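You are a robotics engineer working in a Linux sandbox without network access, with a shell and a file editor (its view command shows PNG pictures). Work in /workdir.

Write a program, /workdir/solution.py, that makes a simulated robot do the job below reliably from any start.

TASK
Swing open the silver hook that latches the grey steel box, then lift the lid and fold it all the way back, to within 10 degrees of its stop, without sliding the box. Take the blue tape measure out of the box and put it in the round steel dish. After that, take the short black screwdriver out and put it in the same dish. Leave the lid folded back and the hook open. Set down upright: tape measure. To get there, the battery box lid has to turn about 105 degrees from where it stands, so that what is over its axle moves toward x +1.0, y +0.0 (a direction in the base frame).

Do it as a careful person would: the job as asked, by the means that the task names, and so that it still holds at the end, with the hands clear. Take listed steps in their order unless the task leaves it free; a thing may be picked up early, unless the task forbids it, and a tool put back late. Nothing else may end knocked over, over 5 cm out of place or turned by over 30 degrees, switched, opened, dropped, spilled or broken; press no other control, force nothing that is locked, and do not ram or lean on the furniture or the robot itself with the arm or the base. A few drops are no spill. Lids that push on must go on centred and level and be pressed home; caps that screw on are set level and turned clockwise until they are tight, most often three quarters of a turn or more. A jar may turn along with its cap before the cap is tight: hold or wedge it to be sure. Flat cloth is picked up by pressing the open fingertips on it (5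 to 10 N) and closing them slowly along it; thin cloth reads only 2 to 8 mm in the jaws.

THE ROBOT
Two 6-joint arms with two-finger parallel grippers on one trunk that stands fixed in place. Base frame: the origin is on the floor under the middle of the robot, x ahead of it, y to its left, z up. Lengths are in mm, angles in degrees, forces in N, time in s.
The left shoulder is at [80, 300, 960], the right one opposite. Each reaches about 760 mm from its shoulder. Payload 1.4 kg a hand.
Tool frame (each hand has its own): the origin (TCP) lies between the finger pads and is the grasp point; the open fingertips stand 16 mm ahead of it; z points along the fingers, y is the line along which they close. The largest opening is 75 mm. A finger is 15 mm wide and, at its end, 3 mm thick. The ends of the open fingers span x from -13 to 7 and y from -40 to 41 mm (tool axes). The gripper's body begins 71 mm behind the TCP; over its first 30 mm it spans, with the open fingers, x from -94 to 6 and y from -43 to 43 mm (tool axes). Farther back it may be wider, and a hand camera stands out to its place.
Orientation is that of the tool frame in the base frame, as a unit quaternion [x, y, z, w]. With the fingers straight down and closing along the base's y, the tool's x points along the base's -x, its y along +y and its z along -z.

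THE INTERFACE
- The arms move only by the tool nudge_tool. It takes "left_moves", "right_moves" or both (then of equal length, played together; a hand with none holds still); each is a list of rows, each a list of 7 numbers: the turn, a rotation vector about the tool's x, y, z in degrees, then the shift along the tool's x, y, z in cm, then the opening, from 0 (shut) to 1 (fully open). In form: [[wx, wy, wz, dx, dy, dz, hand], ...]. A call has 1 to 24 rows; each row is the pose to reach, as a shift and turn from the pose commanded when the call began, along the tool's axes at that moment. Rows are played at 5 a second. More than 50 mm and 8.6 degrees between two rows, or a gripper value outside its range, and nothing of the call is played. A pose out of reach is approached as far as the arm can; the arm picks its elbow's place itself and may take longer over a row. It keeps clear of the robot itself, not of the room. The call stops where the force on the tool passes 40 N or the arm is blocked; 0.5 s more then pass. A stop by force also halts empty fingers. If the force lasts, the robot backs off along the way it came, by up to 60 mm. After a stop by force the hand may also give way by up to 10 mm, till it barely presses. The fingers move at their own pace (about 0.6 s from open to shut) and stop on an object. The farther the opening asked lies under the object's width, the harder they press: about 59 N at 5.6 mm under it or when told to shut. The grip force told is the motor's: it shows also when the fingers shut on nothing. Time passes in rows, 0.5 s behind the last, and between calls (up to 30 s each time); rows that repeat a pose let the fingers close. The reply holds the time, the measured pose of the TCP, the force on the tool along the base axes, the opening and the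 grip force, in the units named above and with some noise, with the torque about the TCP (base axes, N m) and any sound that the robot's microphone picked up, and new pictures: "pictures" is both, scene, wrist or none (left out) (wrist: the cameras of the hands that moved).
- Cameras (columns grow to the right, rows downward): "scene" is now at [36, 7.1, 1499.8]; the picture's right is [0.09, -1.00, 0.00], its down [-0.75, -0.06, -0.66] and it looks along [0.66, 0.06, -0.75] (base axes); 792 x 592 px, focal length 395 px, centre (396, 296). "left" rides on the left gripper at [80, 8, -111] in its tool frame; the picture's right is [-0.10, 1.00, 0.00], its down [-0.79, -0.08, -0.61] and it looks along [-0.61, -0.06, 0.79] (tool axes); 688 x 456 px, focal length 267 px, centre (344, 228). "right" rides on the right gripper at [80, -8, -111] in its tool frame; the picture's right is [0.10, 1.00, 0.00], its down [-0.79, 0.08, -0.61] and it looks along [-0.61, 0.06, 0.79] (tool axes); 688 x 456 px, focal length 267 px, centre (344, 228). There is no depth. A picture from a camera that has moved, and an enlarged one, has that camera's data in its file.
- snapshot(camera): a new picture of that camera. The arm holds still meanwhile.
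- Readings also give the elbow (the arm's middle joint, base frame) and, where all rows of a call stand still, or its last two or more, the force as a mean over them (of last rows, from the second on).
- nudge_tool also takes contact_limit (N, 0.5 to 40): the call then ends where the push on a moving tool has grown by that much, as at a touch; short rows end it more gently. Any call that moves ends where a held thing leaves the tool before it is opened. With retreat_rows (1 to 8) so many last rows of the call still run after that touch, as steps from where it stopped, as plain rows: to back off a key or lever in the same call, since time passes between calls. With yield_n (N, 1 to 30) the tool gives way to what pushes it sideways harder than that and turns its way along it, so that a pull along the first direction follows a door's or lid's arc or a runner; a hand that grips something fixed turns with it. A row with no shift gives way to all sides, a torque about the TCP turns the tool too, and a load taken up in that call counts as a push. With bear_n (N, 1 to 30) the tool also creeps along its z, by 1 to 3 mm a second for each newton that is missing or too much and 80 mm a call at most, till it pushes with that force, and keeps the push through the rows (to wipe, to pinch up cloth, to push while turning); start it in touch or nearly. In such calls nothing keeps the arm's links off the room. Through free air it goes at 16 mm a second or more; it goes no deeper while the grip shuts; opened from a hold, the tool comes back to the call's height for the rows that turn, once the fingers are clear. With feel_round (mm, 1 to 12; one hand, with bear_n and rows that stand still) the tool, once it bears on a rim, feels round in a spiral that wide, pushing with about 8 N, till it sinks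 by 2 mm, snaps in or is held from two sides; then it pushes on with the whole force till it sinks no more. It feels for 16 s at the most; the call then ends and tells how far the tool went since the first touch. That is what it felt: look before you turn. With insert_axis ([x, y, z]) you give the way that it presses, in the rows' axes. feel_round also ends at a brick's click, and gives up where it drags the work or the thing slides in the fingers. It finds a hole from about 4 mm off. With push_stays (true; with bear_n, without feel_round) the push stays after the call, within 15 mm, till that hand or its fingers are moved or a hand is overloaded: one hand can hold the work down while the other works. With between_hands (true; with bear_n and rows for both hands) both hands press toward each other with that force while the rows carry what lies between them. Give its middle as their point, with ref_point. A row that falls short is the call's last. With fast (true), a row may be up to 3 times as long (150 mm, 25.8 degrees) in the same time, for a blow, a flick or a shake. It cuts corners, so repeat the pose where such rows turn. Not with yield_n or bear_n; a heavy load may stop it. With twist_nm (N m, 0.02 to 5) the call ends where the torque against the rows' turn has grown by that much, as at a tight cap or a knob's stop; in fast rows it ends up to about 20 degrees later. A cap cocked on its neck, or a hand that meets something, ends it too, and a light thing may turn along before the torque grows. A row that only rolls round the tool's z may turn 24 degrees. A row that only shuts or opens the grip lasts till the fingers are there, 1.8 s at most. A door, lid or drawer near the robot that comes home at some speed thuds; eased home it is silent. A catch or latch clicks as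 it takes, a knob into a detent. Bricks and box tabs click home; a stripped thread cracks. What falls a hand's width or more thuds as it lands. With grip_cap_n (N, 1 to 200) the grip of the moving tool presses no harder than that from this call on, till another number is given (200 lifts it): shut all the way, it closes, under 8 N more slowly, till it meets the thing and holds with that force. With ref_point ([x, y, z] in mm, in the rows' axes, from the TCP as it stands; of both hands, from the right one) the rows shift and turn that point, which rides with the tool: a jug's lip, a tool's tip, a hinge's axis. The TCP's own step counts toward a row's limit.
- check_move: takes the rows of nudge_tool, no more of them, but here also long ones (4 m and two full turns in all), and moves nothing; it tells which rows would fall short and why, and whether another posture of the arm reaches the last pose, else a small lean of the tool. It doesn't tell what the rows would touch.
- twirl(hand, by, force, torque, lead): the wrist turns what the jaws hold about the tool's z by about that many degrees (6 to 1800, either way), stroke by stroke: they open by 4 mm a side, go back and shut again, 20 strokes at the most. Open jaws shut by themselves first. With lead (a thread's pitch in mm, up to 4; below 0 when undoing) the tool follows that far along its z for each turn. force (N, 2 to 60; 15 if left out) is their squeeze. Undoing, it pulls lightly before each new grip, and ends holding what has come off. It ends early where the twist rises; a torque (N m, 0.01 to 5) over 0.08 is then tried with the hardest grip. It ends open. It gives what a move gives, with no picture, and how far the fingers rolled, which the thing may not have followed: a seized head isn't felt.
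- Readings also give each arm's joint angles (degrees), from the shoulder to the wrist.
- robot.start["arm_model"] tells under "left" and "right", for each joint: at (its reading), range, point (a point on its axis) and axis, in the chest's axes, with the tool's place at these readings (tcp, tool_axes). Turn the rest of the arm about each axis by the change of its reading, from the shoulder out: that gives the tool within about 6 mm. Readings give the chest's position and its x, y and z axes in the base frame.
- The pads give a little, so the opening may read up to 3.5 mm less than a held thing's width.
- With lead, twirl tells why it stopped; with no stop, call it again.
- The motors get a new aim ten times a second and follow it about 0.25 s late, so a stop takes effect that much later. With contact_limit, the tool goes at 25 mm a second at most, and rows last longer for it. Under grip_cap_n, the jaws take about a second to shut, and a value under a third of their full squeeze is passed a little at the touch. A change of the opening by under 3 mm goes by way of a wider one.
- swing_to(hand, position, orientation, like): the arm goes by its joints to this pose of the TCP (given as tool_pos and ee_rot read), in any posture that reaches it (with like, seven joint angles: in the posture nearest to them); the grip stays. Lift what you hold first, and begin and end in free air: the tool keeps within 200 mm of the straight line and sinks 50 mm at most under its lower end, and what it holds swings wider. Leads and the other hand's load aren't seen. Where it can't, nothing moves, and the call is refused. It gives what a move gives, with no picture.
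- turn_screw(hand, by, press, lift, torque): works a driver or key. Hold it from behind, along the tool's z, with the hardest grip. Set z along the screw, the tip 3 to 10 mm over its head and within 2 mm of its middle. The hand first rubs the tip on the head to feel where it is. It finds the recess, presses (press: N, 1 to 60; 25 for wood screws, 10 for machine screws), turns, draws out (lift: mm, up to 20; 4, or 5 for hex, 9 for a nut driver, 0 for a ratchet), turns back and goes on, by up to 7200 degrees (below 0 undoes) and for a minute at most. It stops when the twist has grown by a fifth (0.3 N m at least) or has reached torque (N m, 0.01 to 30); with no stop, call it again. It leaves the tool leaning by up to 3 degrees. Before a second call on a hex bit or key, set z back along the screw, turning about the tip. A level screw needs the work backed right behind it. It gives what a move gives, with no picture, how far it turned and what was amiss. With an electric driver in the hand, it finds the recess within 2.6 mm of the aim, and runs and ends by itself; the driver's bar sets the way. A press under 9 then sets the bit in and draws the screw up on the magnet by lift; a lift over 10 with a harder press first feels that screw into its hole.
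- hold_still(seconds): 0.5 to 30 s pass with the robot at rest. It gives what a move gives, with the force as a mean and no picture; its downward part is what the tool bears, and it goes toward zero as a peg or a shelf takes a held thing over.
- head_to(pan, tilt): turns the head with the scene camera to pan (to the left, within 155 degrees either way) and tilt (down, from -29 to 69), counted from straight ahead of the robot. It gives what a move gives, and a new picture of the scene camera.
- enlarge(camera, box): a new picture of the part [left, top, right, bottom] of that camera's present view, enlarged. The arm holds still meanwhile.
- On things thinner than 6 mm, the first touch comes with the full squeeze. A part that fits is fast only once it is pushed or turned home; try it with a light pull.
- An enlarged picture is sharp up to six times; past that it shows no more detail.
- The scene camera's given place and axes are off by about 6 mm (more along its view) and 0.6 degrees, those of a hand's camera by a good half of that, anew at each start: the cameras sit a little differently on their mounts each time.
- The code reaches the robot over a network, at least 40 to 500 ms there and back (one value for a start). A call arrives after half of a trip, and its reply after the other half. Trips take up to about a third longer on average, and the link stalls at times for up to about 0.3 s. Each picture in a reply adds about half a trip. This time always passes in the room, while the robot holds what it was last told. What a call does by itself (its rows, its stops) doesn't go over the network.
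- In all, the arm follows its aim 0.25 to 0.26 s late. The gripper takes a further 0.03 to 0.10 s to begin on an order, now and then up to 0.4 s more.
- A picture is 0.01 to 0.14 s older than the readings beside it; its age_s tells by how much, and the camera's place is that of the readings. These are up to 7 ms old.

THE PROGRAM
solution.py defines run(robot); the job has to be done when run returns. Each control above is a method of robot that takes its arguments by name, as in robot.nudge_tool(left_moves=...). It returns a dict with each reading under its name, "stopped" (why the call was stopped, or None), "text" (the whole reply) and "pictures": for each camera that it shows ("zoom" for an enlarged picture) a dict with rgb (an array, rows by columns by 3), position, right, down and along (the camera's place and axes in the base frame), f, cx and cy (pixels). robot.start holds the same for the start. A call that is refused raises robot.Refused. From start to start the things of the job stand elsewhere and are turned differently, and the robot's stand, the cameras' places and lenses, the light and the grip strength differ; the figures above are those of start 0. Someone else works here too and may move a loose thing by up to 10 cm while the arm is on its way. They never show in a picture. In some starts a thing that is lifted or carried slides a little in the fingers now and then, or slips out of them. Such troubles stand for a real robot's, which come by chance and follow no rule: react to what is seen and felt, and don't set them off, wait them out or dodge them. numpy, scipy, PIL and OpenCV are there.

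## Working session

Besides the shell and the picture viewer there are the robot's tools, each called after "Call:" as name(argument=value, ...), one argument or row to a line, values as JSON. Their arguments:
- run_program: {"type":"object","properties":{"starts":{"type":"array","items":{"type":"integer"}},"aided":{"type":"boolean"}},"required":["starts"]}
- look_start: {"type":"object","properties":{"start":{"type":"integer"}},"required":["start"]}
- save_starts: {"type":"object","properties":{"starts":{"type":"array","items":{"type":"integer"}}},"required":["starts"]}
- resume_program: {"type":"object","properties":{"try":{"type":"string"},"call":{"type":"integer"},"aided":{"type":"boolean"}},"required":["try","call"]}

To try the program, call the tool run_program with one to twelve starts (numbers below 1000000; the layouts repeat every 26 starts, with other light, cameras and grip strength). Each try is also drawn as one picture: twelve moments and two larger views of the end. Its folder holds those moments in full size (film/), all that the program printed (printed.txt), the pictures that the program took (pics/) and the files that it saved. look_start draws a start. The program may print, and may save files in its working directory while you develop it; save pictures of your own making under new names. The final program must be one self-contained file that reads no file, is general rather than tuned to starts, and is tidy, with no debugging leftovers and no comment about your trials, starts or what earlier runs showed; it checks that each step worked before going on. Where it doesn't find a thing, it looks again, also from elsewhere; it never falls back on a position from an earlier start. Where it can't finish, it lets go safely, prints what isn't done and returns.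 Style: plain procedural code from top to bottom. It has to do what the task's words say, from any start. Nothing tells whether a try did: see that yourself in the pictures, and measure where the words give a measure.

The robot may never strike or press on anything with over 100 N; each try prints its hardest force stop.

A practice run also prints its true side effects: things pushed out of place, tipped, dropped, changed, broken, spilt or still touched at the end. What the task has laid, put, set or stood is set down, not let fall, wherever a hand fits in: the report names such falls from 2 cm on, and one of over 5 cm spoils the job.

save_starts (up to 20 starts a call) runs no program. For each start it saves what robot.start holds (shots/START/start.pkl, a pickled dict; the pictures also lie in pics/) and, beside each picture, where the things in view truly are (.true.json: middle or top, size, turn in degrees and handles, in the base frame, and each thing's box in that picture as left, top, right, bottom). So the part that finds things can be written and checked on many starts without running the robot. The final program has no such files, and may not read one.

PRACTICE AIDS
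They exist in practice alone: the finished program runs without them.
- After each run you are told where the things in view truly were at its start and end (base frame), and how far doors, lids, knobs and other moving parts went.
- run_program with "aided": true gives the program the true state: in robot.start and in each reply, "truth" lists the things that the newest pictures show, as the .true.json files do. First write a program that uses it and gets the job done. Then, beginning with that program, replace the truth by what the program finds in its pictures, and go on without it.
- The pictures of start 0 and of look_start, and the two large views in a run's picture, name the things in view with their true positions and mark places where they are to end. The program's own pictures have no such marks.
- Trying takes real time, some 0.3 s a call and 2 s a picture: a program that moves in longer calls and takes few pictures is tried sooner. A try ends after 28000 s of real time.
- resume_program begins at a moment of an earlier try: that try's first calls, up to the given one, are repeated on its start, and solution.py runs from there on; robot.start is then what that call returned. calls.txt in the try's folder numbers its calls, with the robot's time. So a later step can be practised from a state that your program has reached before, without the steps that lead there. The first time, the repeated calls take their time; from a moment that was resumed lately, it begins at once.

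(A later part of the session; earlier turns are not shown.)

```bash
cd /workdir/dev; cat p3_box.py p4_world.py p50_scene.py p55_things.py
```

```text
# ---------------------------------------------------------------- what the box looks like

def rectangle(axis, level, low, high):
    """Corners of a rectangle that lies square to one axis."""
    return [np.insert(np.array(c, float), axis, level) for c in (low, (low[0], high[1]), high, (high[0], low[1]))]


def walls(low, high):
    return [((-100, -195, low), (-97, 195, high)), ((97, -195, low), (100, 195, high)),
            ((-100, -195, low), (100, -192, high)), ((-100, 192, low), (100, 195, high))]


def box_blocks(lid_angle):
    """The box as blocks (frame, low corner, high corner) that hide what lies behind them."""
    if lid_angle == 0:
        return [(np.eye(4), (-100, -195, TABLE), (100, 195, LID_TOP)), (np.eye(4), (-120, 60, 899), (-100, 130, 902))]
    body = walls(TABLE, RIM) + [((-100, -195, TABLE), (100, 195, BOX_FLOOR))]
    lid = walls(884, LID_TOP) + [((-100, -195, 905), (100, 195, LID_TOP))]
    return [(np.eye(4), *block) for block in body] + [(lid_frame(lid_angle), *block) for block in lid]


def lid_edges(angle):
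    rings = [rectangle(2, 884, (-100, -195), (100, 195)), rectangle(2, 905, (-97, -192), (97, 192)), rectangle(2, LID_TOP, (-100, -195), (100, 195))]
    lip = outline([(-101, 60, 900), (-120, 60, 900), (-120, 130, 900), (-101, 130, 900)], STEP, 6)
    return moved(lid_frame(angle), np.vstack([outline(ring, STEP, 10, True) for ring in rings] + [lip]))


def box_edges(lid_angle):
    """Edge samples of the box, with its lid shut or open."""
    parts = [outline(rectangle(2, TABLE, (-100, -195), (100, 195)), WARM_LEFT, 8, True),
             outline(rectangle(0, -100.4, (55, 809), (165, 839)), WARM_LEFT, 5, True)]
    for u, v in ((-100, -195), (-100, 195), (100, -195), (100, 195)):
        parts.append(outline([(u, v, TABLE + 3), (u, v, RIM - 3)], STEP, 6))
    if lid_angle == 0:
        parts.append(outline(rectangle(2, RIM + 0.7, (-100, -195), (100, 195)), LINE, 9, True))
        parts.append(outline(rectangle(2, LID_TOP, (-100, -195), (100, 195)), STEP, 8, True))
        parts.append(outline([(-101, 60, 902), (-120, 60, 902), (-120, 130, 902), (-101, 130, 902)], STEP, 6))
    else:
        parts += [outline(rectangle(2, RIM, (-u, -v), (u, v)), STEP, 8, True) for u, v in ((100, 195), (97, 192))]
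        parts += [outline(rectangle(2, BOX_FLOOR, (-97, -192), (97, 192)), STEP, 10, True), lid_edges(lid_angle)]
    return np.vstack(parts)


HOOK_PLATE = [(-13, 848), (-13, 904), (7, 904), (7, 897.5), (-5.5, 897.5), (-5.5, 862), (7, 862), (7, 848)]
HOOK_TAB = [(-13.3, 877), (-13.3, 897), (-8.3, 897), (-8.3, 877)]
HOOK_PARTS = [((-109, -13, 848), (-103, -5.5, 904)), ((-109, -13, 897.5), (-103, 7, 904)), ((-109, -13, 848), (-103, 7, 862)),
              ((-124, -13.3, 877), (-108, -8.3, 897))]


def hook_edges():
    """Edge samples of the shut hook."""
    parts = []
    for corners, front, back in ((HOOK_PLATE, -109, -103), (HOOK_TAB, -124, -109)):
        parts += [outline([(u, v, z) for v, z in corners], STEP, 3, True) for u in (front, back)]
        parts += [outline([(front, v, z), (back, v, z)], STEP, 3) for v, z in corners]
    return np.vstack(parts)


def nudged(T, x):
    """A pose turned about its own origin by x[:3] and shifted by x[3:]."""
    return frame(spin(x[:3]) @ T[:3, :3], T[:3, 3] + x[3:])


def finger_edges(opening):
    """The fingers' outline as their own camera sees it, in the tool frame."""
    parts = []
    for side in (1, -1):
        back = [(6.8, side * (opening / 2 + y), z) for y, z in ((2.4, 13.3), (4.7, 0.3), (7.0, -12.7), (21.7, -46.7))]
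        pad = [(x, side * (opening / 2 + 0.8), z) for x, z in ((-10.6, 13.3), (-20.2, 2.3), (-27.7, -9.7), (-35.6, -21.7))]
        tip = [(5.8, side * (opening / 2 + y), 15.8) for y in (1.0, 2.8)]
        parts += [outline(back, STEP, 3), outline(pad, STEP, 3), outline(tip, STEP, 0.5)]
    return np.vstack(parts)


def hide(view, pieces, margin):
    """Marks the pixels that some convex pieces cover."""
    to_camera = inv(view["pose"])
    for piece in pieces:
        local = apply(to_camera, piece)
        if (local[:, 2] > 15).sum() > 2:
            hull = cv2.convexHull(np.clip(pixels(view, local[local[:, 2] > 15]), -8000, 8000).astype(np.int32))
            cv2.fillConvexPoly(view["hidden"], hull, 1)
            cv2.polylines(view["hidden"], [hull], True, 1, 2 * margin)


# ---------------------------------------------------------------- clearance and free paths

DISH_RADIUS, DISH_RIM, DISH_FLOOR = 75.0, 802.0, 774.0
BOX_FLOOR = 764.0
# A thing's frame lies under its middle as it should stand or lie, with x along its length.
TAPE, DRIVER = "tape measure", "screwdriver"
THING_BLOCKS = {TAPE: [((-36, -16, 0), (36, 16, 48)), ((-26, -16, 48), (26, 16, 66))],
                DRIVER: [((-47, -17, 0), (5, 17, 33)), ((5, -3, 13), (47, 3, 19))]}
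LID_BLOCKS = [((-100, -195, 884), (100, 195, LID_TOP)), ((-120, 60, 899), (-100, 130, 902)), ((-113, -4, 890), (-100, 4, 897))]
HOOK_BLOCKS = [((-109, -13, 848), (-100, 7, 904)), ((-124, -13.3, 877), (-109, -8.3, 897))]
# Beside and behind the strip of bench on which the job lies, other things stand: keep above them.
CLUTTER_BLOCKS = [((125, -900, 700), (1200, 900, 825)), ((-200, 235, 700), (125, 900, 800)),
                  ((110, 400, 700), (1200, 900, 965)), ((330, -900, 700), (1200, 900, 900))]
TRUNK_BLOCKS = [((-80, -415, 860), (152, 415, 895)), ((-80, -45, 860), (15, 45, 1560)),
                ((15, 255, 860), (120, 345, 1000)), ((15, -345, 860), (120, -255, 1000))]


def line_of(a, b, spacing):
    a, b = np.array(a, float), np.array(b, float)
    return a + np.linspace(0, 1, int(np.ceil(norm(b - a) / spacing)) + 1)[:, None] * (b - a)


def finger_points(opening, spacing=7.0):
    """Points along the edges of both fingers, in the tool frame."""
    points = []
    for side in (1, -1):
        cuts = np.array([[(x, side * (opening / 2 + y), z) for x in (far, 7) for y in (0, thick)] for z, far, thick in FINGER_CUTS])
        for a, b in zip(cuts, cuts[1:]):
            points += [line_of(p, q, spacing if p[2] > -20 else 2 * spacing)[:-1] for p, q in zip(a, b)]
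        points += [line_of(cut[1], cut[3], 2 * spacing)[1:-1] for cut in cuts]
    return np.vstack(points)


def palm_balls(hand):
    """The gripper's body and its camera as balls (x, y, z, radius) in the tool frame."""
    balls = [(x, y, -75, 14) for x in (-82, -56, -30, -5) for y in (-32, -11, 11, 32)]
    balls += [(-44, 0, z, 32) for z in (-105, -135, -165)] + [(-80, 0, -105, 14), (85, 8 * SIDE[hand], -120, 21)]
    return np.array(balls + [(x, 4 * SIDE[hand], -123, 8) for x in range(-5, 70, 12)], float)


def hand_balls(hand, opening):
    fingers = finger_points(opening)
    return np.vstack([np.c_[fingers, np.zeros(len(fingers))], palm_balls(hand)])


def arm_balls(hand, joints):
    """Centres and radii of balls that cover the arm from the elbow to the wrist."""
    chain = arm_chain(hand, joints)[0]
    shoulder, elbow, pitch_joint, wrist = (chain[..., i, :] for i in range(4))
    motor = unit(np.cross(wrist - pitch_joint, np.cross(UP, elbow - shoulder + pitch_joint - shoulder)))
    centres = [shoulder + (elbow - shoulder) * 0.7, elbow, pitch_joint, wrist, wrist + 50 * motor]
    centres += [elbow + (pitch_joint - elbow) * share for share in (0.2, 0.4, 0.6, 0.8)]
    return np.stack(centres, axis=-2), np.array([45, 60, 45, 38, 45, 48, 45, 42, 42], float)


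def block_distance(columns, low, high):
    x, y, z = (np.abs(column - (a + b) / 2) - (b - a) / 2 for column, a, b in zip(columns, low, high))
    outside = np.sqrt(np.maximum(x, 0) ** 2 + np.maximum(y, 0) ** 2 + np.maximum(z, 0) ** 2)
    return outside + np.minimum(np.maximum(np.maximum(x, y), z), 0)


def blocks_distance(points, T, blocks):
    local = apply(inv(T), points.reshape(-1, 3)).T.astype(np.float32, order="C")
    return np.min([block_distance(local, low, high) for low, high in blocks], axis=0).reshape(points.shape[:-1])


def dish_distance(world, points):
    radius, over = norm(points[..., :2] - world["dish"]), points[..., 2] - DISH_RIM
    wall = np.maximum(radius - DISH_RADIUS, 69 + 0.25 * np.minimum(over, 0) - radius)
    return np.hypot(np.maximum(wall, 0), np.maximum(over, 0)) + np.minimum(np.maximum(wall, over), 0)


def centres_of(poses, balls):
    return balls[:, :3] @ poses[:, :3, :3].transpose(0, 2, 1) + poses[:, None, :3, 3]


def wall_distance(world, points):
    u, v, z = np.moveaxis(apply(inv(world["box"]), points).astype(np.float32), -1, 0)
    du, dv = np.abs(u) - 98.5, np.abs(v) - 193.5
    across = np.hypot(np.maximum(du, 0), np.maximum(dv, 0)) + np.minimum(np.maximum(du, dv), 0)
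    return np.hypot(np.maximum(np.abs(across) - 1.5, 0), np.maximum(z - RIM, 0))


def room_distance(world, points, without=()):
    """Distance of points (base frame) from everything but the arms and the parts named in without."""
    box = world["box"]
    parts = [wall_distance(world, points), blocks_distance(points, box, CLUTTER_BLOCKS), blocks_distance(points, np.eye(4), TRUNK_BLOCKS) - 6]
    if "floor" not in without:
        parts.append(points[..., 2] - BOX_FLOOR)
    if "lid" not in without:
        parts.append(blocks_distance(points, box @ lid_frame(world["lid"]), LID_BLOCKS))
    if "hook" not in without:
        parts.append(blocks_distance(points, box @ hook_frame(world["hook"]), HOOK_BLOCKS))
    if world["dish"] is not None and "dish" not in without:
        parts.append(dish_distance(world, points))
    for name, T in world["things"].items():
        if name not in without:
            parts.append(blocks_distance(points, T, THING_BLOCKS[name]))
    return np.min(parts, axis=0)


def clearance(world, hand, tools, balls, without=()):
    """Least gap between the arm (with these balls on its tool) and the room, for each tool pose."""
    joints = joints_for(hand, tools)[0]
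    centres, radii = arm_balls(hand, joints)
    points = np.concatenate([centres_of(tools, balls), centres], axis=1)
    radii = np.r_[balls[:, 3], radii]
    gap = (room_distance(world, points, without) - radii).min(axis=1)
    other = OTHER[hand]
    other_centres, other_radii = arm_balls(other, world["joints"][other])
    other_hand = apply(tool_at(other, world["joints"][other]), [(-40, 0, -50), (-44, 0, -120), (85, 0, -120)])
    other_centres, other_radii = np.vstack([other_centres, other_hand]), np.r_[other_radii, 90, 50, 30]
    apart = norm(points[:, radii > 13, None] - other_centres) - radii[radii > 13, None] - other_radii
    return np.minimum(gap, apart.min(axis=(1, 2)) - 30)


def joint_line(a, b, spacing=2.0):
    return a + np.linspace(0, 1, int(np.ceil(np.abs((b - a) * (1, 1, 0.8, 0.5, 0.4, 0.3)).max() / spacing)) + 2)[:, None] * (b - a)


def free_path(world, hand, start, goal, balls, margin):
    """Corners of a path in joint angles that keeps clear of the room, or None."""
    ends = tool_at(hand, np.array([start, goal]))
    end_gaps = clearance(world, hand, ends, balls)
    least_room = min(4.0, joints_for(hand, ends)[1].min() - 1)

    def is_free(a, b):
        tools = tool_at(hand, joint_line(a, b))
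        if joints_for(hand, tools)[1].min() < least_room:
            return False
        needed = np.minimum(margin, (end_gaps - 3 + 0.2 * norm(tools[:, None, :3, 3] - ends[:, :3, 3])).min(axis=1))
        return all((clearance(world, hand, tools[k::3], balls) >= needed[k::3]).all() for k in range(min(3, len(tools))))

    def lifted(q):
        for rise in (40, 90, 150, 220):
            T = tool_at(hand, q)
            T[2, 3] += rise
            higher, room = joints_for(hand, T)
            if room > 4:
                yield higher

    trees = [[[start]], [[goal]]]
    guesses = [start, goal, *lifted(start), *lifted(goal)]
    if is_free(start, goal):
        return [start, goal]
    for attempt in range(350):
        if attempt + 2 < len(guesses):
            aim = guesses[attempt + 2]
        else:
            a, b = (guesses[i] for i in RANDOM.integers(len(guesses), size=2))
            aim = a + RANDOM.random() * (b - a) + RANDOM.normal(size=6) * (0.3 + attempt / 150) * (10, 20, 20, 15, 10, 10)
        reached = []
        for tree in trees:
            branch = min(tree, key=lambda corners: norm(corners[-1] - aim))
            if is_free(branch[-1], aim):
                tree.append(branch + [aim])
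                reached.append(tree[-1])
        if len(reached) == 2:
            corners = reached[0] + reached[1][-2::-1]
            path = [start]
            while len(corners) > 1:
                skip = next(k for k in range(len(corners) - 1, 0, -1) if k == 1 or is_free(corners[0], corners[k]))
                corners = corners[skip:]
                path.append(corners[0])
            return path
    return None


# ---------------------------------------------------------------- finding things from the head

def hide_robot(view, world, openings):
    """Marks the pixels of a head picture that the robot's own parts cover."""
    star = 1.05 * unit(np.vstack([np.eye(3), -np.eye(3), corners_of((-1, -1, -1), (1, 1, 1))]))
    pieces = [corners_of(*TRUNK_BLOCKS[0])]
    for hand, joints in world["joints"].items():
        chain, tool = arm_chain(hand, joints)
        centres, radii = arm_balls(hand, joints)
        pieces += [np.vstack([a + 52 * star, b + 52 * star]) for a, b in zip(chain, chain[1:])]
        pieces += [centre + radius * star for centre, radius in zip(centres, radii)]
        pieces += [apply(tool, piece) for piece in hand_pieces(openings[hand])]
        pieces.append(apply(tool, np.vstack([(85, 0, -120) + 25 * star, (-20, 0, -122) + 10 * star])))
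    hide(view, pieces, max(2, int(view["f"] / 120)))


def top_view(view, height, centre, half, cell):
    """The picture's channels laid onto a level plane: rows run along x, columns along y."""
    steps = np.arange(-half, half + cell, cell)
    x, y = np.meshgrid(centre[0] + steps, centre[1] + steps, indexing="ij")
    pix = project(view, np.stack([x, y, np.full_like(x, height)], axis=-1))
    return x, y, sample(view["light"], pix), sample(view["warm"], pix), in_sight(view, pix)


def peaks_of(score, count, apart):
    tops = np.argwhere(score == ndimage.maximum_filter(score, apart))
    return tops[np.argsort(-score[tuple(tops.T)])[:count]]


def lid_guesses(view):
    """Places and turns at which a plain rectangle as large as the shut lid shows."""
    cell = 5.0
    x, y, light, warm, seen = top_view(view, LID_TOP, (250, 0), 1000, cell)
    slopes = [[cv2.Sobel(channel, cv2.CV_32F, dy, dx, ksize=3) / 4 for channel in (light, warm)] for dx, dy in ((1, 0), (0, 1))]
    slopes = np.array(slopes) * seen
    busy = np.sqrt((slopes ** 2).sum(axis=(0, 1)))
    busy = np.where(seen, busy / (busy + 0.06), 0.3).astype(np.float32)
    offsets = np.stack(np.meshgrid(*[np.arange(-46, 47) * cell] * 2, indexing="ij"), axis=-1)
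    turns = np.arange(0, 180, 5.0)
    scores = []
    for turn in np.radians(turns):
        axes = np.array([[np.cos(turn), np.sin(turn)], [-np.sin(turn), np.cos(turn)]])
        beyond = np.abs(offsets @ axes.T) - (100, 195)
        inside = (beyond.max(axis=-1) < -14).astype(np.float32)
        score = -cv2.filter2D(busy, -1, inside / inside.sum())
        for k in (0, 1):
            edge = np.hypot(*np.tensordot(axes[k], slopes, 1)).astype(np.float32)
            edge = cv2.dilate(edge / (edge + 0.15), np.ones((3, 3), np.uint8))
            border = ((np.abs(beyond[..., k]) < 3) & (beyond[..., 1 - k] < 0)).astype(np.float32)
            score += 0.5 * cv2.filter2D(edge, -1, border / border.sum())
        scores.append(score)
    return [(x[i, j], y[i, j], turns[k]) for k, i, j in peaks_of(np.array(scores), 5, 11)]


def fit_box_from_head(view, place, lid_angle=0, camera_doubt=1.0, fit=best_fit):
    """The box's place near a guessed one, the camera's true pose, the share of the edges found, and their number."""
    edges, blocks = box_edges(lid_angle), box_blocks(lid_angle)

    def cameras(x):
        box = flat_frame(*x[:3])
        return box, inv(box) @ nudged(view["pose"], x[3:])

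    def model(x, with_visibility):
        camera = cameras(x)[1]
        return moved(inv(camera), edges), with_visibility and ~shaded(camera[:3, 3], edges[:, :3], blocks)

    x, share, count, _ = fit(view, model, np.r_[place, np.zeros(6)], np.r_[10, 10, 3, camera_doubt * np.repeat([0.5, 4], 3)])
    return x[:3], nudged(view["pose"], x[3:]), share, count


def find_box(view):
    """Fits of the shut box, the best first: place, true camera pose, share of the edges found, their number."""
    fits = [fit_box_from_head(view, (x, y, turn + flip), fit=fit_edges) for x, y, turn in lid_guesses(view)[:3] for flip in (0, -180)]
    return sorted(fits, key=lambda fit: -(fit[2] - 0.5) * fit[3])



# ---------------------------------------------------------------- finding the dish and the loose things

def circle(radius, count):
    angles = np.arange(count) * 2 * np.pi / count
    return radius * np.c_[np.cos(angles), np.sin(angles)]


def on_driver_axis(x):
    """The screwdriver rests on its tapered handle, so that its tip points a little downward."""
    return np.array([x, 0.0, 17.0 - 0.125 * (x + 33)])


TAPE_HALF = [(33, 0), (35.5, 3), (35.8, 18), (35, 31), (33.6, 42), (30.5, 50.5), (26, 57), (19.5, 62), (11, 65), (3, 66)]
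TAPE_PROFILE = np.array(TAPE_HALF + [(-x, z) for x, z in TAPE_HALF[::-1]], float)
TAPE_DISC = circle(26, 24) + (0, 31)
DRIVER_PROFILE = [(-47.5, 7), (-45, 13), (-40, 17.3), (-27, 17.3), (-16, 16), (2, 13.8), (5, 9)]
THING_HULLS = {TAPE: np.vstack([np.insert(ring, 1, side * y, axis=1) for ring, y in ((TAPE_PROFILE, 13.8), (TAPE_DISC, 16.3)) for side in (1, -1)]),
               DRIVER: np.vstack([circle(r, 16) @ np.eye(3)[1:] + on_driver_axis(x) for x, r in DRIVER_PROFILE])}


def thing_edges(name, eye, spacing=4.0):
    """Edge samples of a thing as it is seen from a point, in its own frame."""
    rays = THING_HULLS[name] - eye
    look = unit(rays.mean(axis=0))
    right = unit(np.cross(look, (0.3, 0.9, 0.1)))
    flat = rays @ np.array([right, np.cross(look, right)]).T / (rays @ look)[:, None]
    ring = THING_HULLS[name][cv2.convexHull(flat.astype(np.float32), returnPoints=False)[:, 0]]
    steps = np.roll(ring, -1, axis=0) - ring
    lengths = norm(np.cross(steps, look))
    ends = np.cumsum(lengths)
    marks = np.arange(spacing / 2, ends[-1], spacing)
    k = np.searchsorted(ends, marks)
    parts = [np.c_[ring[k] + steps[k] * (1 - (ends[k] - marks) / lengths[k])[:, None], unit(steps[k]), np.full(len(k), STEP)]]
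    if name == DRIVER:
        side = 2.5 * unit(np.cross((1, 0, 0), look))
        shaft = np.array([on_driver_axis(6 + 10 * max(look[0], 0)), on_driver_axis(44)])
        parts += [outline(shaft + side, STEP, spacing), outline(shaft - side, STEP, spacing)]
    elif abs(look[1]) > 0.35:
        parts.append(outline(np.insert(TAPE_DISC, 1, -15 * np.sign(look[1]), axis=1)[::int(spacing / 4)], STEP, 2 * spacing, True))
    return np.vstack(parts)


def support_height(world, places):
    """Height of what a thing rests on at some places: the box's floor, the dish's or the bench."""
    u, v = np.moveaxis((places - world["box"][:2, 3]) @ world["box"][:2, :2], -1, 0)
    height = np.where((np.abs(u) < 100) & (np.abs(v) < 195), BOX_FLOOR, TABLE)
    return height if world["dish"] is None else np.where(norm(places - world["dish"]) < DISH_RADIUS, DISH_FLOOR, height)


def resting(world, pose):
    return frame(pose[:3, :3], (*pose[:2, 3], support_height(world, pose[:2, 3])))


def unshaded(world, eye, points, without=None):
    """Which points (base frame) are not hidden from an eye by the box, the dish's wall or a thing other than without."""
    blocks = [(world["box"] @ T, low, high) for T, low, high in box_blocks(world["lid"])]
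    blocks += [(T, *block) for name, T in world["things"].items() if name != without for block in THING_BLOCKS[name]]
    seen = ~shaded(eye, points, blocks)
    if world["dish"] is not None:
        share = (DISH_RIM - points[:, 2:]) / np.maximum(eye[2] - points[:, 2:], 1)
        at_rim = points[:, :2] + (eye[:2] - points[:, :2]) * share
        seen &= (norm(points[:, :2] - world["dish"]) > 66) | (share[:, 0] < 0) | (norm(at_rim - world["dish"]) < 70)
    return seen


def without_box_edges(world, view):
    """The view with the box's own edges marked, so that they are not taken for a thing's."""
    eye, edges = view["pose"][:3, 3], moved(world["box"], box_edges(world["lid"]))
    edges = moved(inv(view["pose"]), edges[unshaded(world, eye, edges[:, :3])])
    edges = edges[edges[:, 2] > 40]
    ends = pixels(view, edges[:, None, :3] + edges[:, None, 3:6] * np.array([[-5], [5]]))
    hidden = view["hidden"].copy()
    cv2.polylines(hidden, list(np.rint(ends).astype(np.int32)), False, 1, 2 + int(3 * view["f"] / norm(eye - apply(world["box"], (0, 0, TABLE)))))
    return dict(view, hidden=hidden)


def thing_guesses(world, view, name, middle, half):
    """Places and turns at which the picture shows an outline like a thing's, within a rectangle of the box frame."""
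    eye, step = view["pose"][:3, 3], 4.0
    blur = 0.6 * step * view["f"] / norm(apply(world["box"], (*middle, TABLE)) - eye)
    channels = [cv2.GaussianBlur(view[key], (0, 0), blur) for key in ("light", "warm")]
    slopes = np.dstack([cv2.Sobel(channel, cv2.CV_32F, dx, 1 - dx, ksize=1) * blur for channel in channels for dx in (1, 0)])
    fine = combinations(*[(np.arange(12) - 5.5) * step] * 2)
    fine = np.c_[fine, 0 * fine[:, 0]] @ world["box"][:3, :3].T
    cells = combinations(*[m + 12 * step * (np.arange(n) - (n - 1) / 2) for m, n in zip(middle, np.ceil(np.divide(half, 6 * step)))])
    guesses = []
    for cell in apply(world["box"], np.c_[cells, 0 * cells[:, 0]]):
        places = cell + fine
        places[:, 2] = support_height(world, places[:, :2])
        centres = places + (0, 0, 25)
        usable = unshaded(world, eye, centres, name) & in_sight(view, project(view, centres)) & (wall_distance(world, centres) > 13)
        if not usable.any():
            continue
        places, scores = places[usable], []
        turns = np.arange(0, 180 if name == TAPE else 360, 15)
        for turn in turns:
            pose = flat_frame(0, 0, turn)
            edges = moved(pose, thing_edges(name, apply(inv(pose), eye - places.mean(axis=0)), 8.0))
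            pix = project(view, places[:, None] + edges[:, :3])
            along = unit(project(view, places[0] + edges[:, :3] + edges[:, 3:6]) - pix[0]).astype(np.float32)
            slope = sample(slopes, pix)
            across = np.hypot(*(slope[..., k] * along[:, 1] - slope[..., k + 1] * along[:, 0] for k in (0, 2)))
            lengthwise = np.hypot(*(slope[..., k] * along[:, 0] + slope[..., k + 1] * along[:, 1] for k in (0, 2)))
            scores.append(((across - lengthwise) / (across + lengthwise + 0.08) * in_sight(view, pix)).mean(axis=1))
        k, i = np.unravel_index(np.argmax(scores), (len(turns), len(places)))
        guesses.append((scores[k][i], places[i, 0], places[i, 1], turns[k]))
    return [guess[1:] for guess in sorted(guesses, reverse=True)[:4]]


def fit_thing(world, view, name, pose_of, sigma):
    """Fits the pose pose_of(x) of a thing, with x about zero. Returns the pose and how sure the fit is (0 to 1)."""
    eye, to_camera, shape = view["pose"][:3, 3], inv(view["pose"]), {}
    view = coarser(view, 1.1 * norm(pose_of(np.zeros(len(sigma)))[:3, 3] - eye))

    def model(x, with_visibility):
        pose = pose_of(x)
        if with_visibility:
            shape["edges"] = thing_edges(name, apply(inv(pose), eye), 4.0)
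        return moved(to_camera @ pose, shape["edges"]), with_visibility and unshaded(world, eye, apply(pose, shape["edges"][:, :3]), name)

    x, share, count, _ = fit_edges(view, model, np.zeros(len(sigma)), sigma)
    return pose_of(x), share * min(1.0, count / 28)


def colours_fit(world, view, name, pose):
    """Whether the picture is black with some blue where the tape measure would be, or plain black for the screwdriver."""
    inner = apply(pose, THING_HULLS[name].mean(axis=0) + 1.04 * (THING_HULLS[name] - THING_HULLS[name].mean(axis=0)))
    inner = inner[unshaded(world, view["pose"][:3, 3], inner, name)]
    mask = np.zeros_like(view["hidden"])
    if len(inner) > 2:
        cv2.fillConvexPoly(mask, cv2.convexHull(project(view, inner).astype(np.int32)), 1)
    warm = view["warm"][mask > view["hidden"]]
    return len(warm) > 30 and (np.mean(warm < np.percentile(warm, 70) - 0.42) > 0.012) == (name == TAPE)


def find_thing(world, view, name, middle, half):
    """The pose of a thing that rests within a rectangle of the box frame, or None if the picture doesn't show it."""
    view, best, least = without_box_edges(world, view), None, 0.68
    for x, y, turn in thing_guesses(world, view, name, middle, half):
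        height = float(support_height(world, np.array([x, y])))
        for flip in (0, 180) if name == DRIVER else (0,):
            start = flat_frame(x, y, turn, height) @ turn_about(np.array([-21.0, 0, 0]), (0, 0, flip))
            pose, sure = fit_thing(world, view, name, lambda d: nudged(start, np.r_[0, 0, d[0], d[1:]]), [8, 3, 3, 1])
            if sure > least and colours_fit(world, view, name, pose):
                best, least = resting(world, pose), sure
    return best


def dish_edges():
    rings = ((DISH_RADIUS - 0.5, DISH_RIM - 1, STEP), (62, DISH_FLOOR, LINE))
    return np.vstack([outline(np.insert(circle(radius, 60), 2, height, axis=1), kind, 10, True) for radius, height, kind in rings])


def dish_guesses(view, middle, half):
    """Places at which a ring as wide as the dish's rim shows, in a square round a point."""
    cell = 3.0
    x, y, light, warm, seen = top_view(view, DISH_RIM, middle, half + DISH_RADIUS, cell)
    offsets = np.stack(np.meshgrid(*[np.arange(-27, 28) * cell] * 2, indexing="ij"), axis=-1)
    ring = np.abs(norm(offsets) - DISH_RADIUS) < 1.3 * cell
    slopes = np.array([[cv2.Sobel(cv2.GaussianBlur(channel, (0, 0), 1.0), cv2.CV_32F, dy, dx, ksize=3) for dx, dy in ((1, 0), (0, 1))] for channel in (light, warm)])
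    doubled = ((slopes[:, 0] + 1j * slopes[:, 1]) ** 2).sum(axis=0)
    doubled *= seen / (np.abs(doubled) + 0.05)
    kernel = ring * np.exp(2j * np.arctan2(offsets[..., 1], offsets[..., 0])) / ring.sum()
    score = cv2.filter2D(doubled.real.astype(np.float32), -1, kernel.real) + cv2.filter2D(doubled.imag.astype(np.float32), -1, kernel.imag)
    return [np.array([x[i, j], y[i, j]]) for i, j in peaks_of(score, 3, 15)]


def find_dish(world, view, middle, half):
    """The middle of the dish, sought in a square round a point, or None."""
    edges, eye, best, least = dish_edges(), view["pose"][:3, 3], None, 0.7

    def model(place, with_visibility):
        placed = moved(frame(None, place), edges)
        return moved(inv(view["pose"]), placed), with_visibility and unshaded(dict(world, dish=place[:2]), eye, placed[:, :3])

    for guess in dish_guesses(view, middle, half):
        place, share, count, _ = fit_edges(coarser(view, norm(eye - (*guess, TABLE))), model, (*guess, 0), (4, 4, 2))
        if share > least and count > 35:
            best, least = place[:2], share
    return best
```

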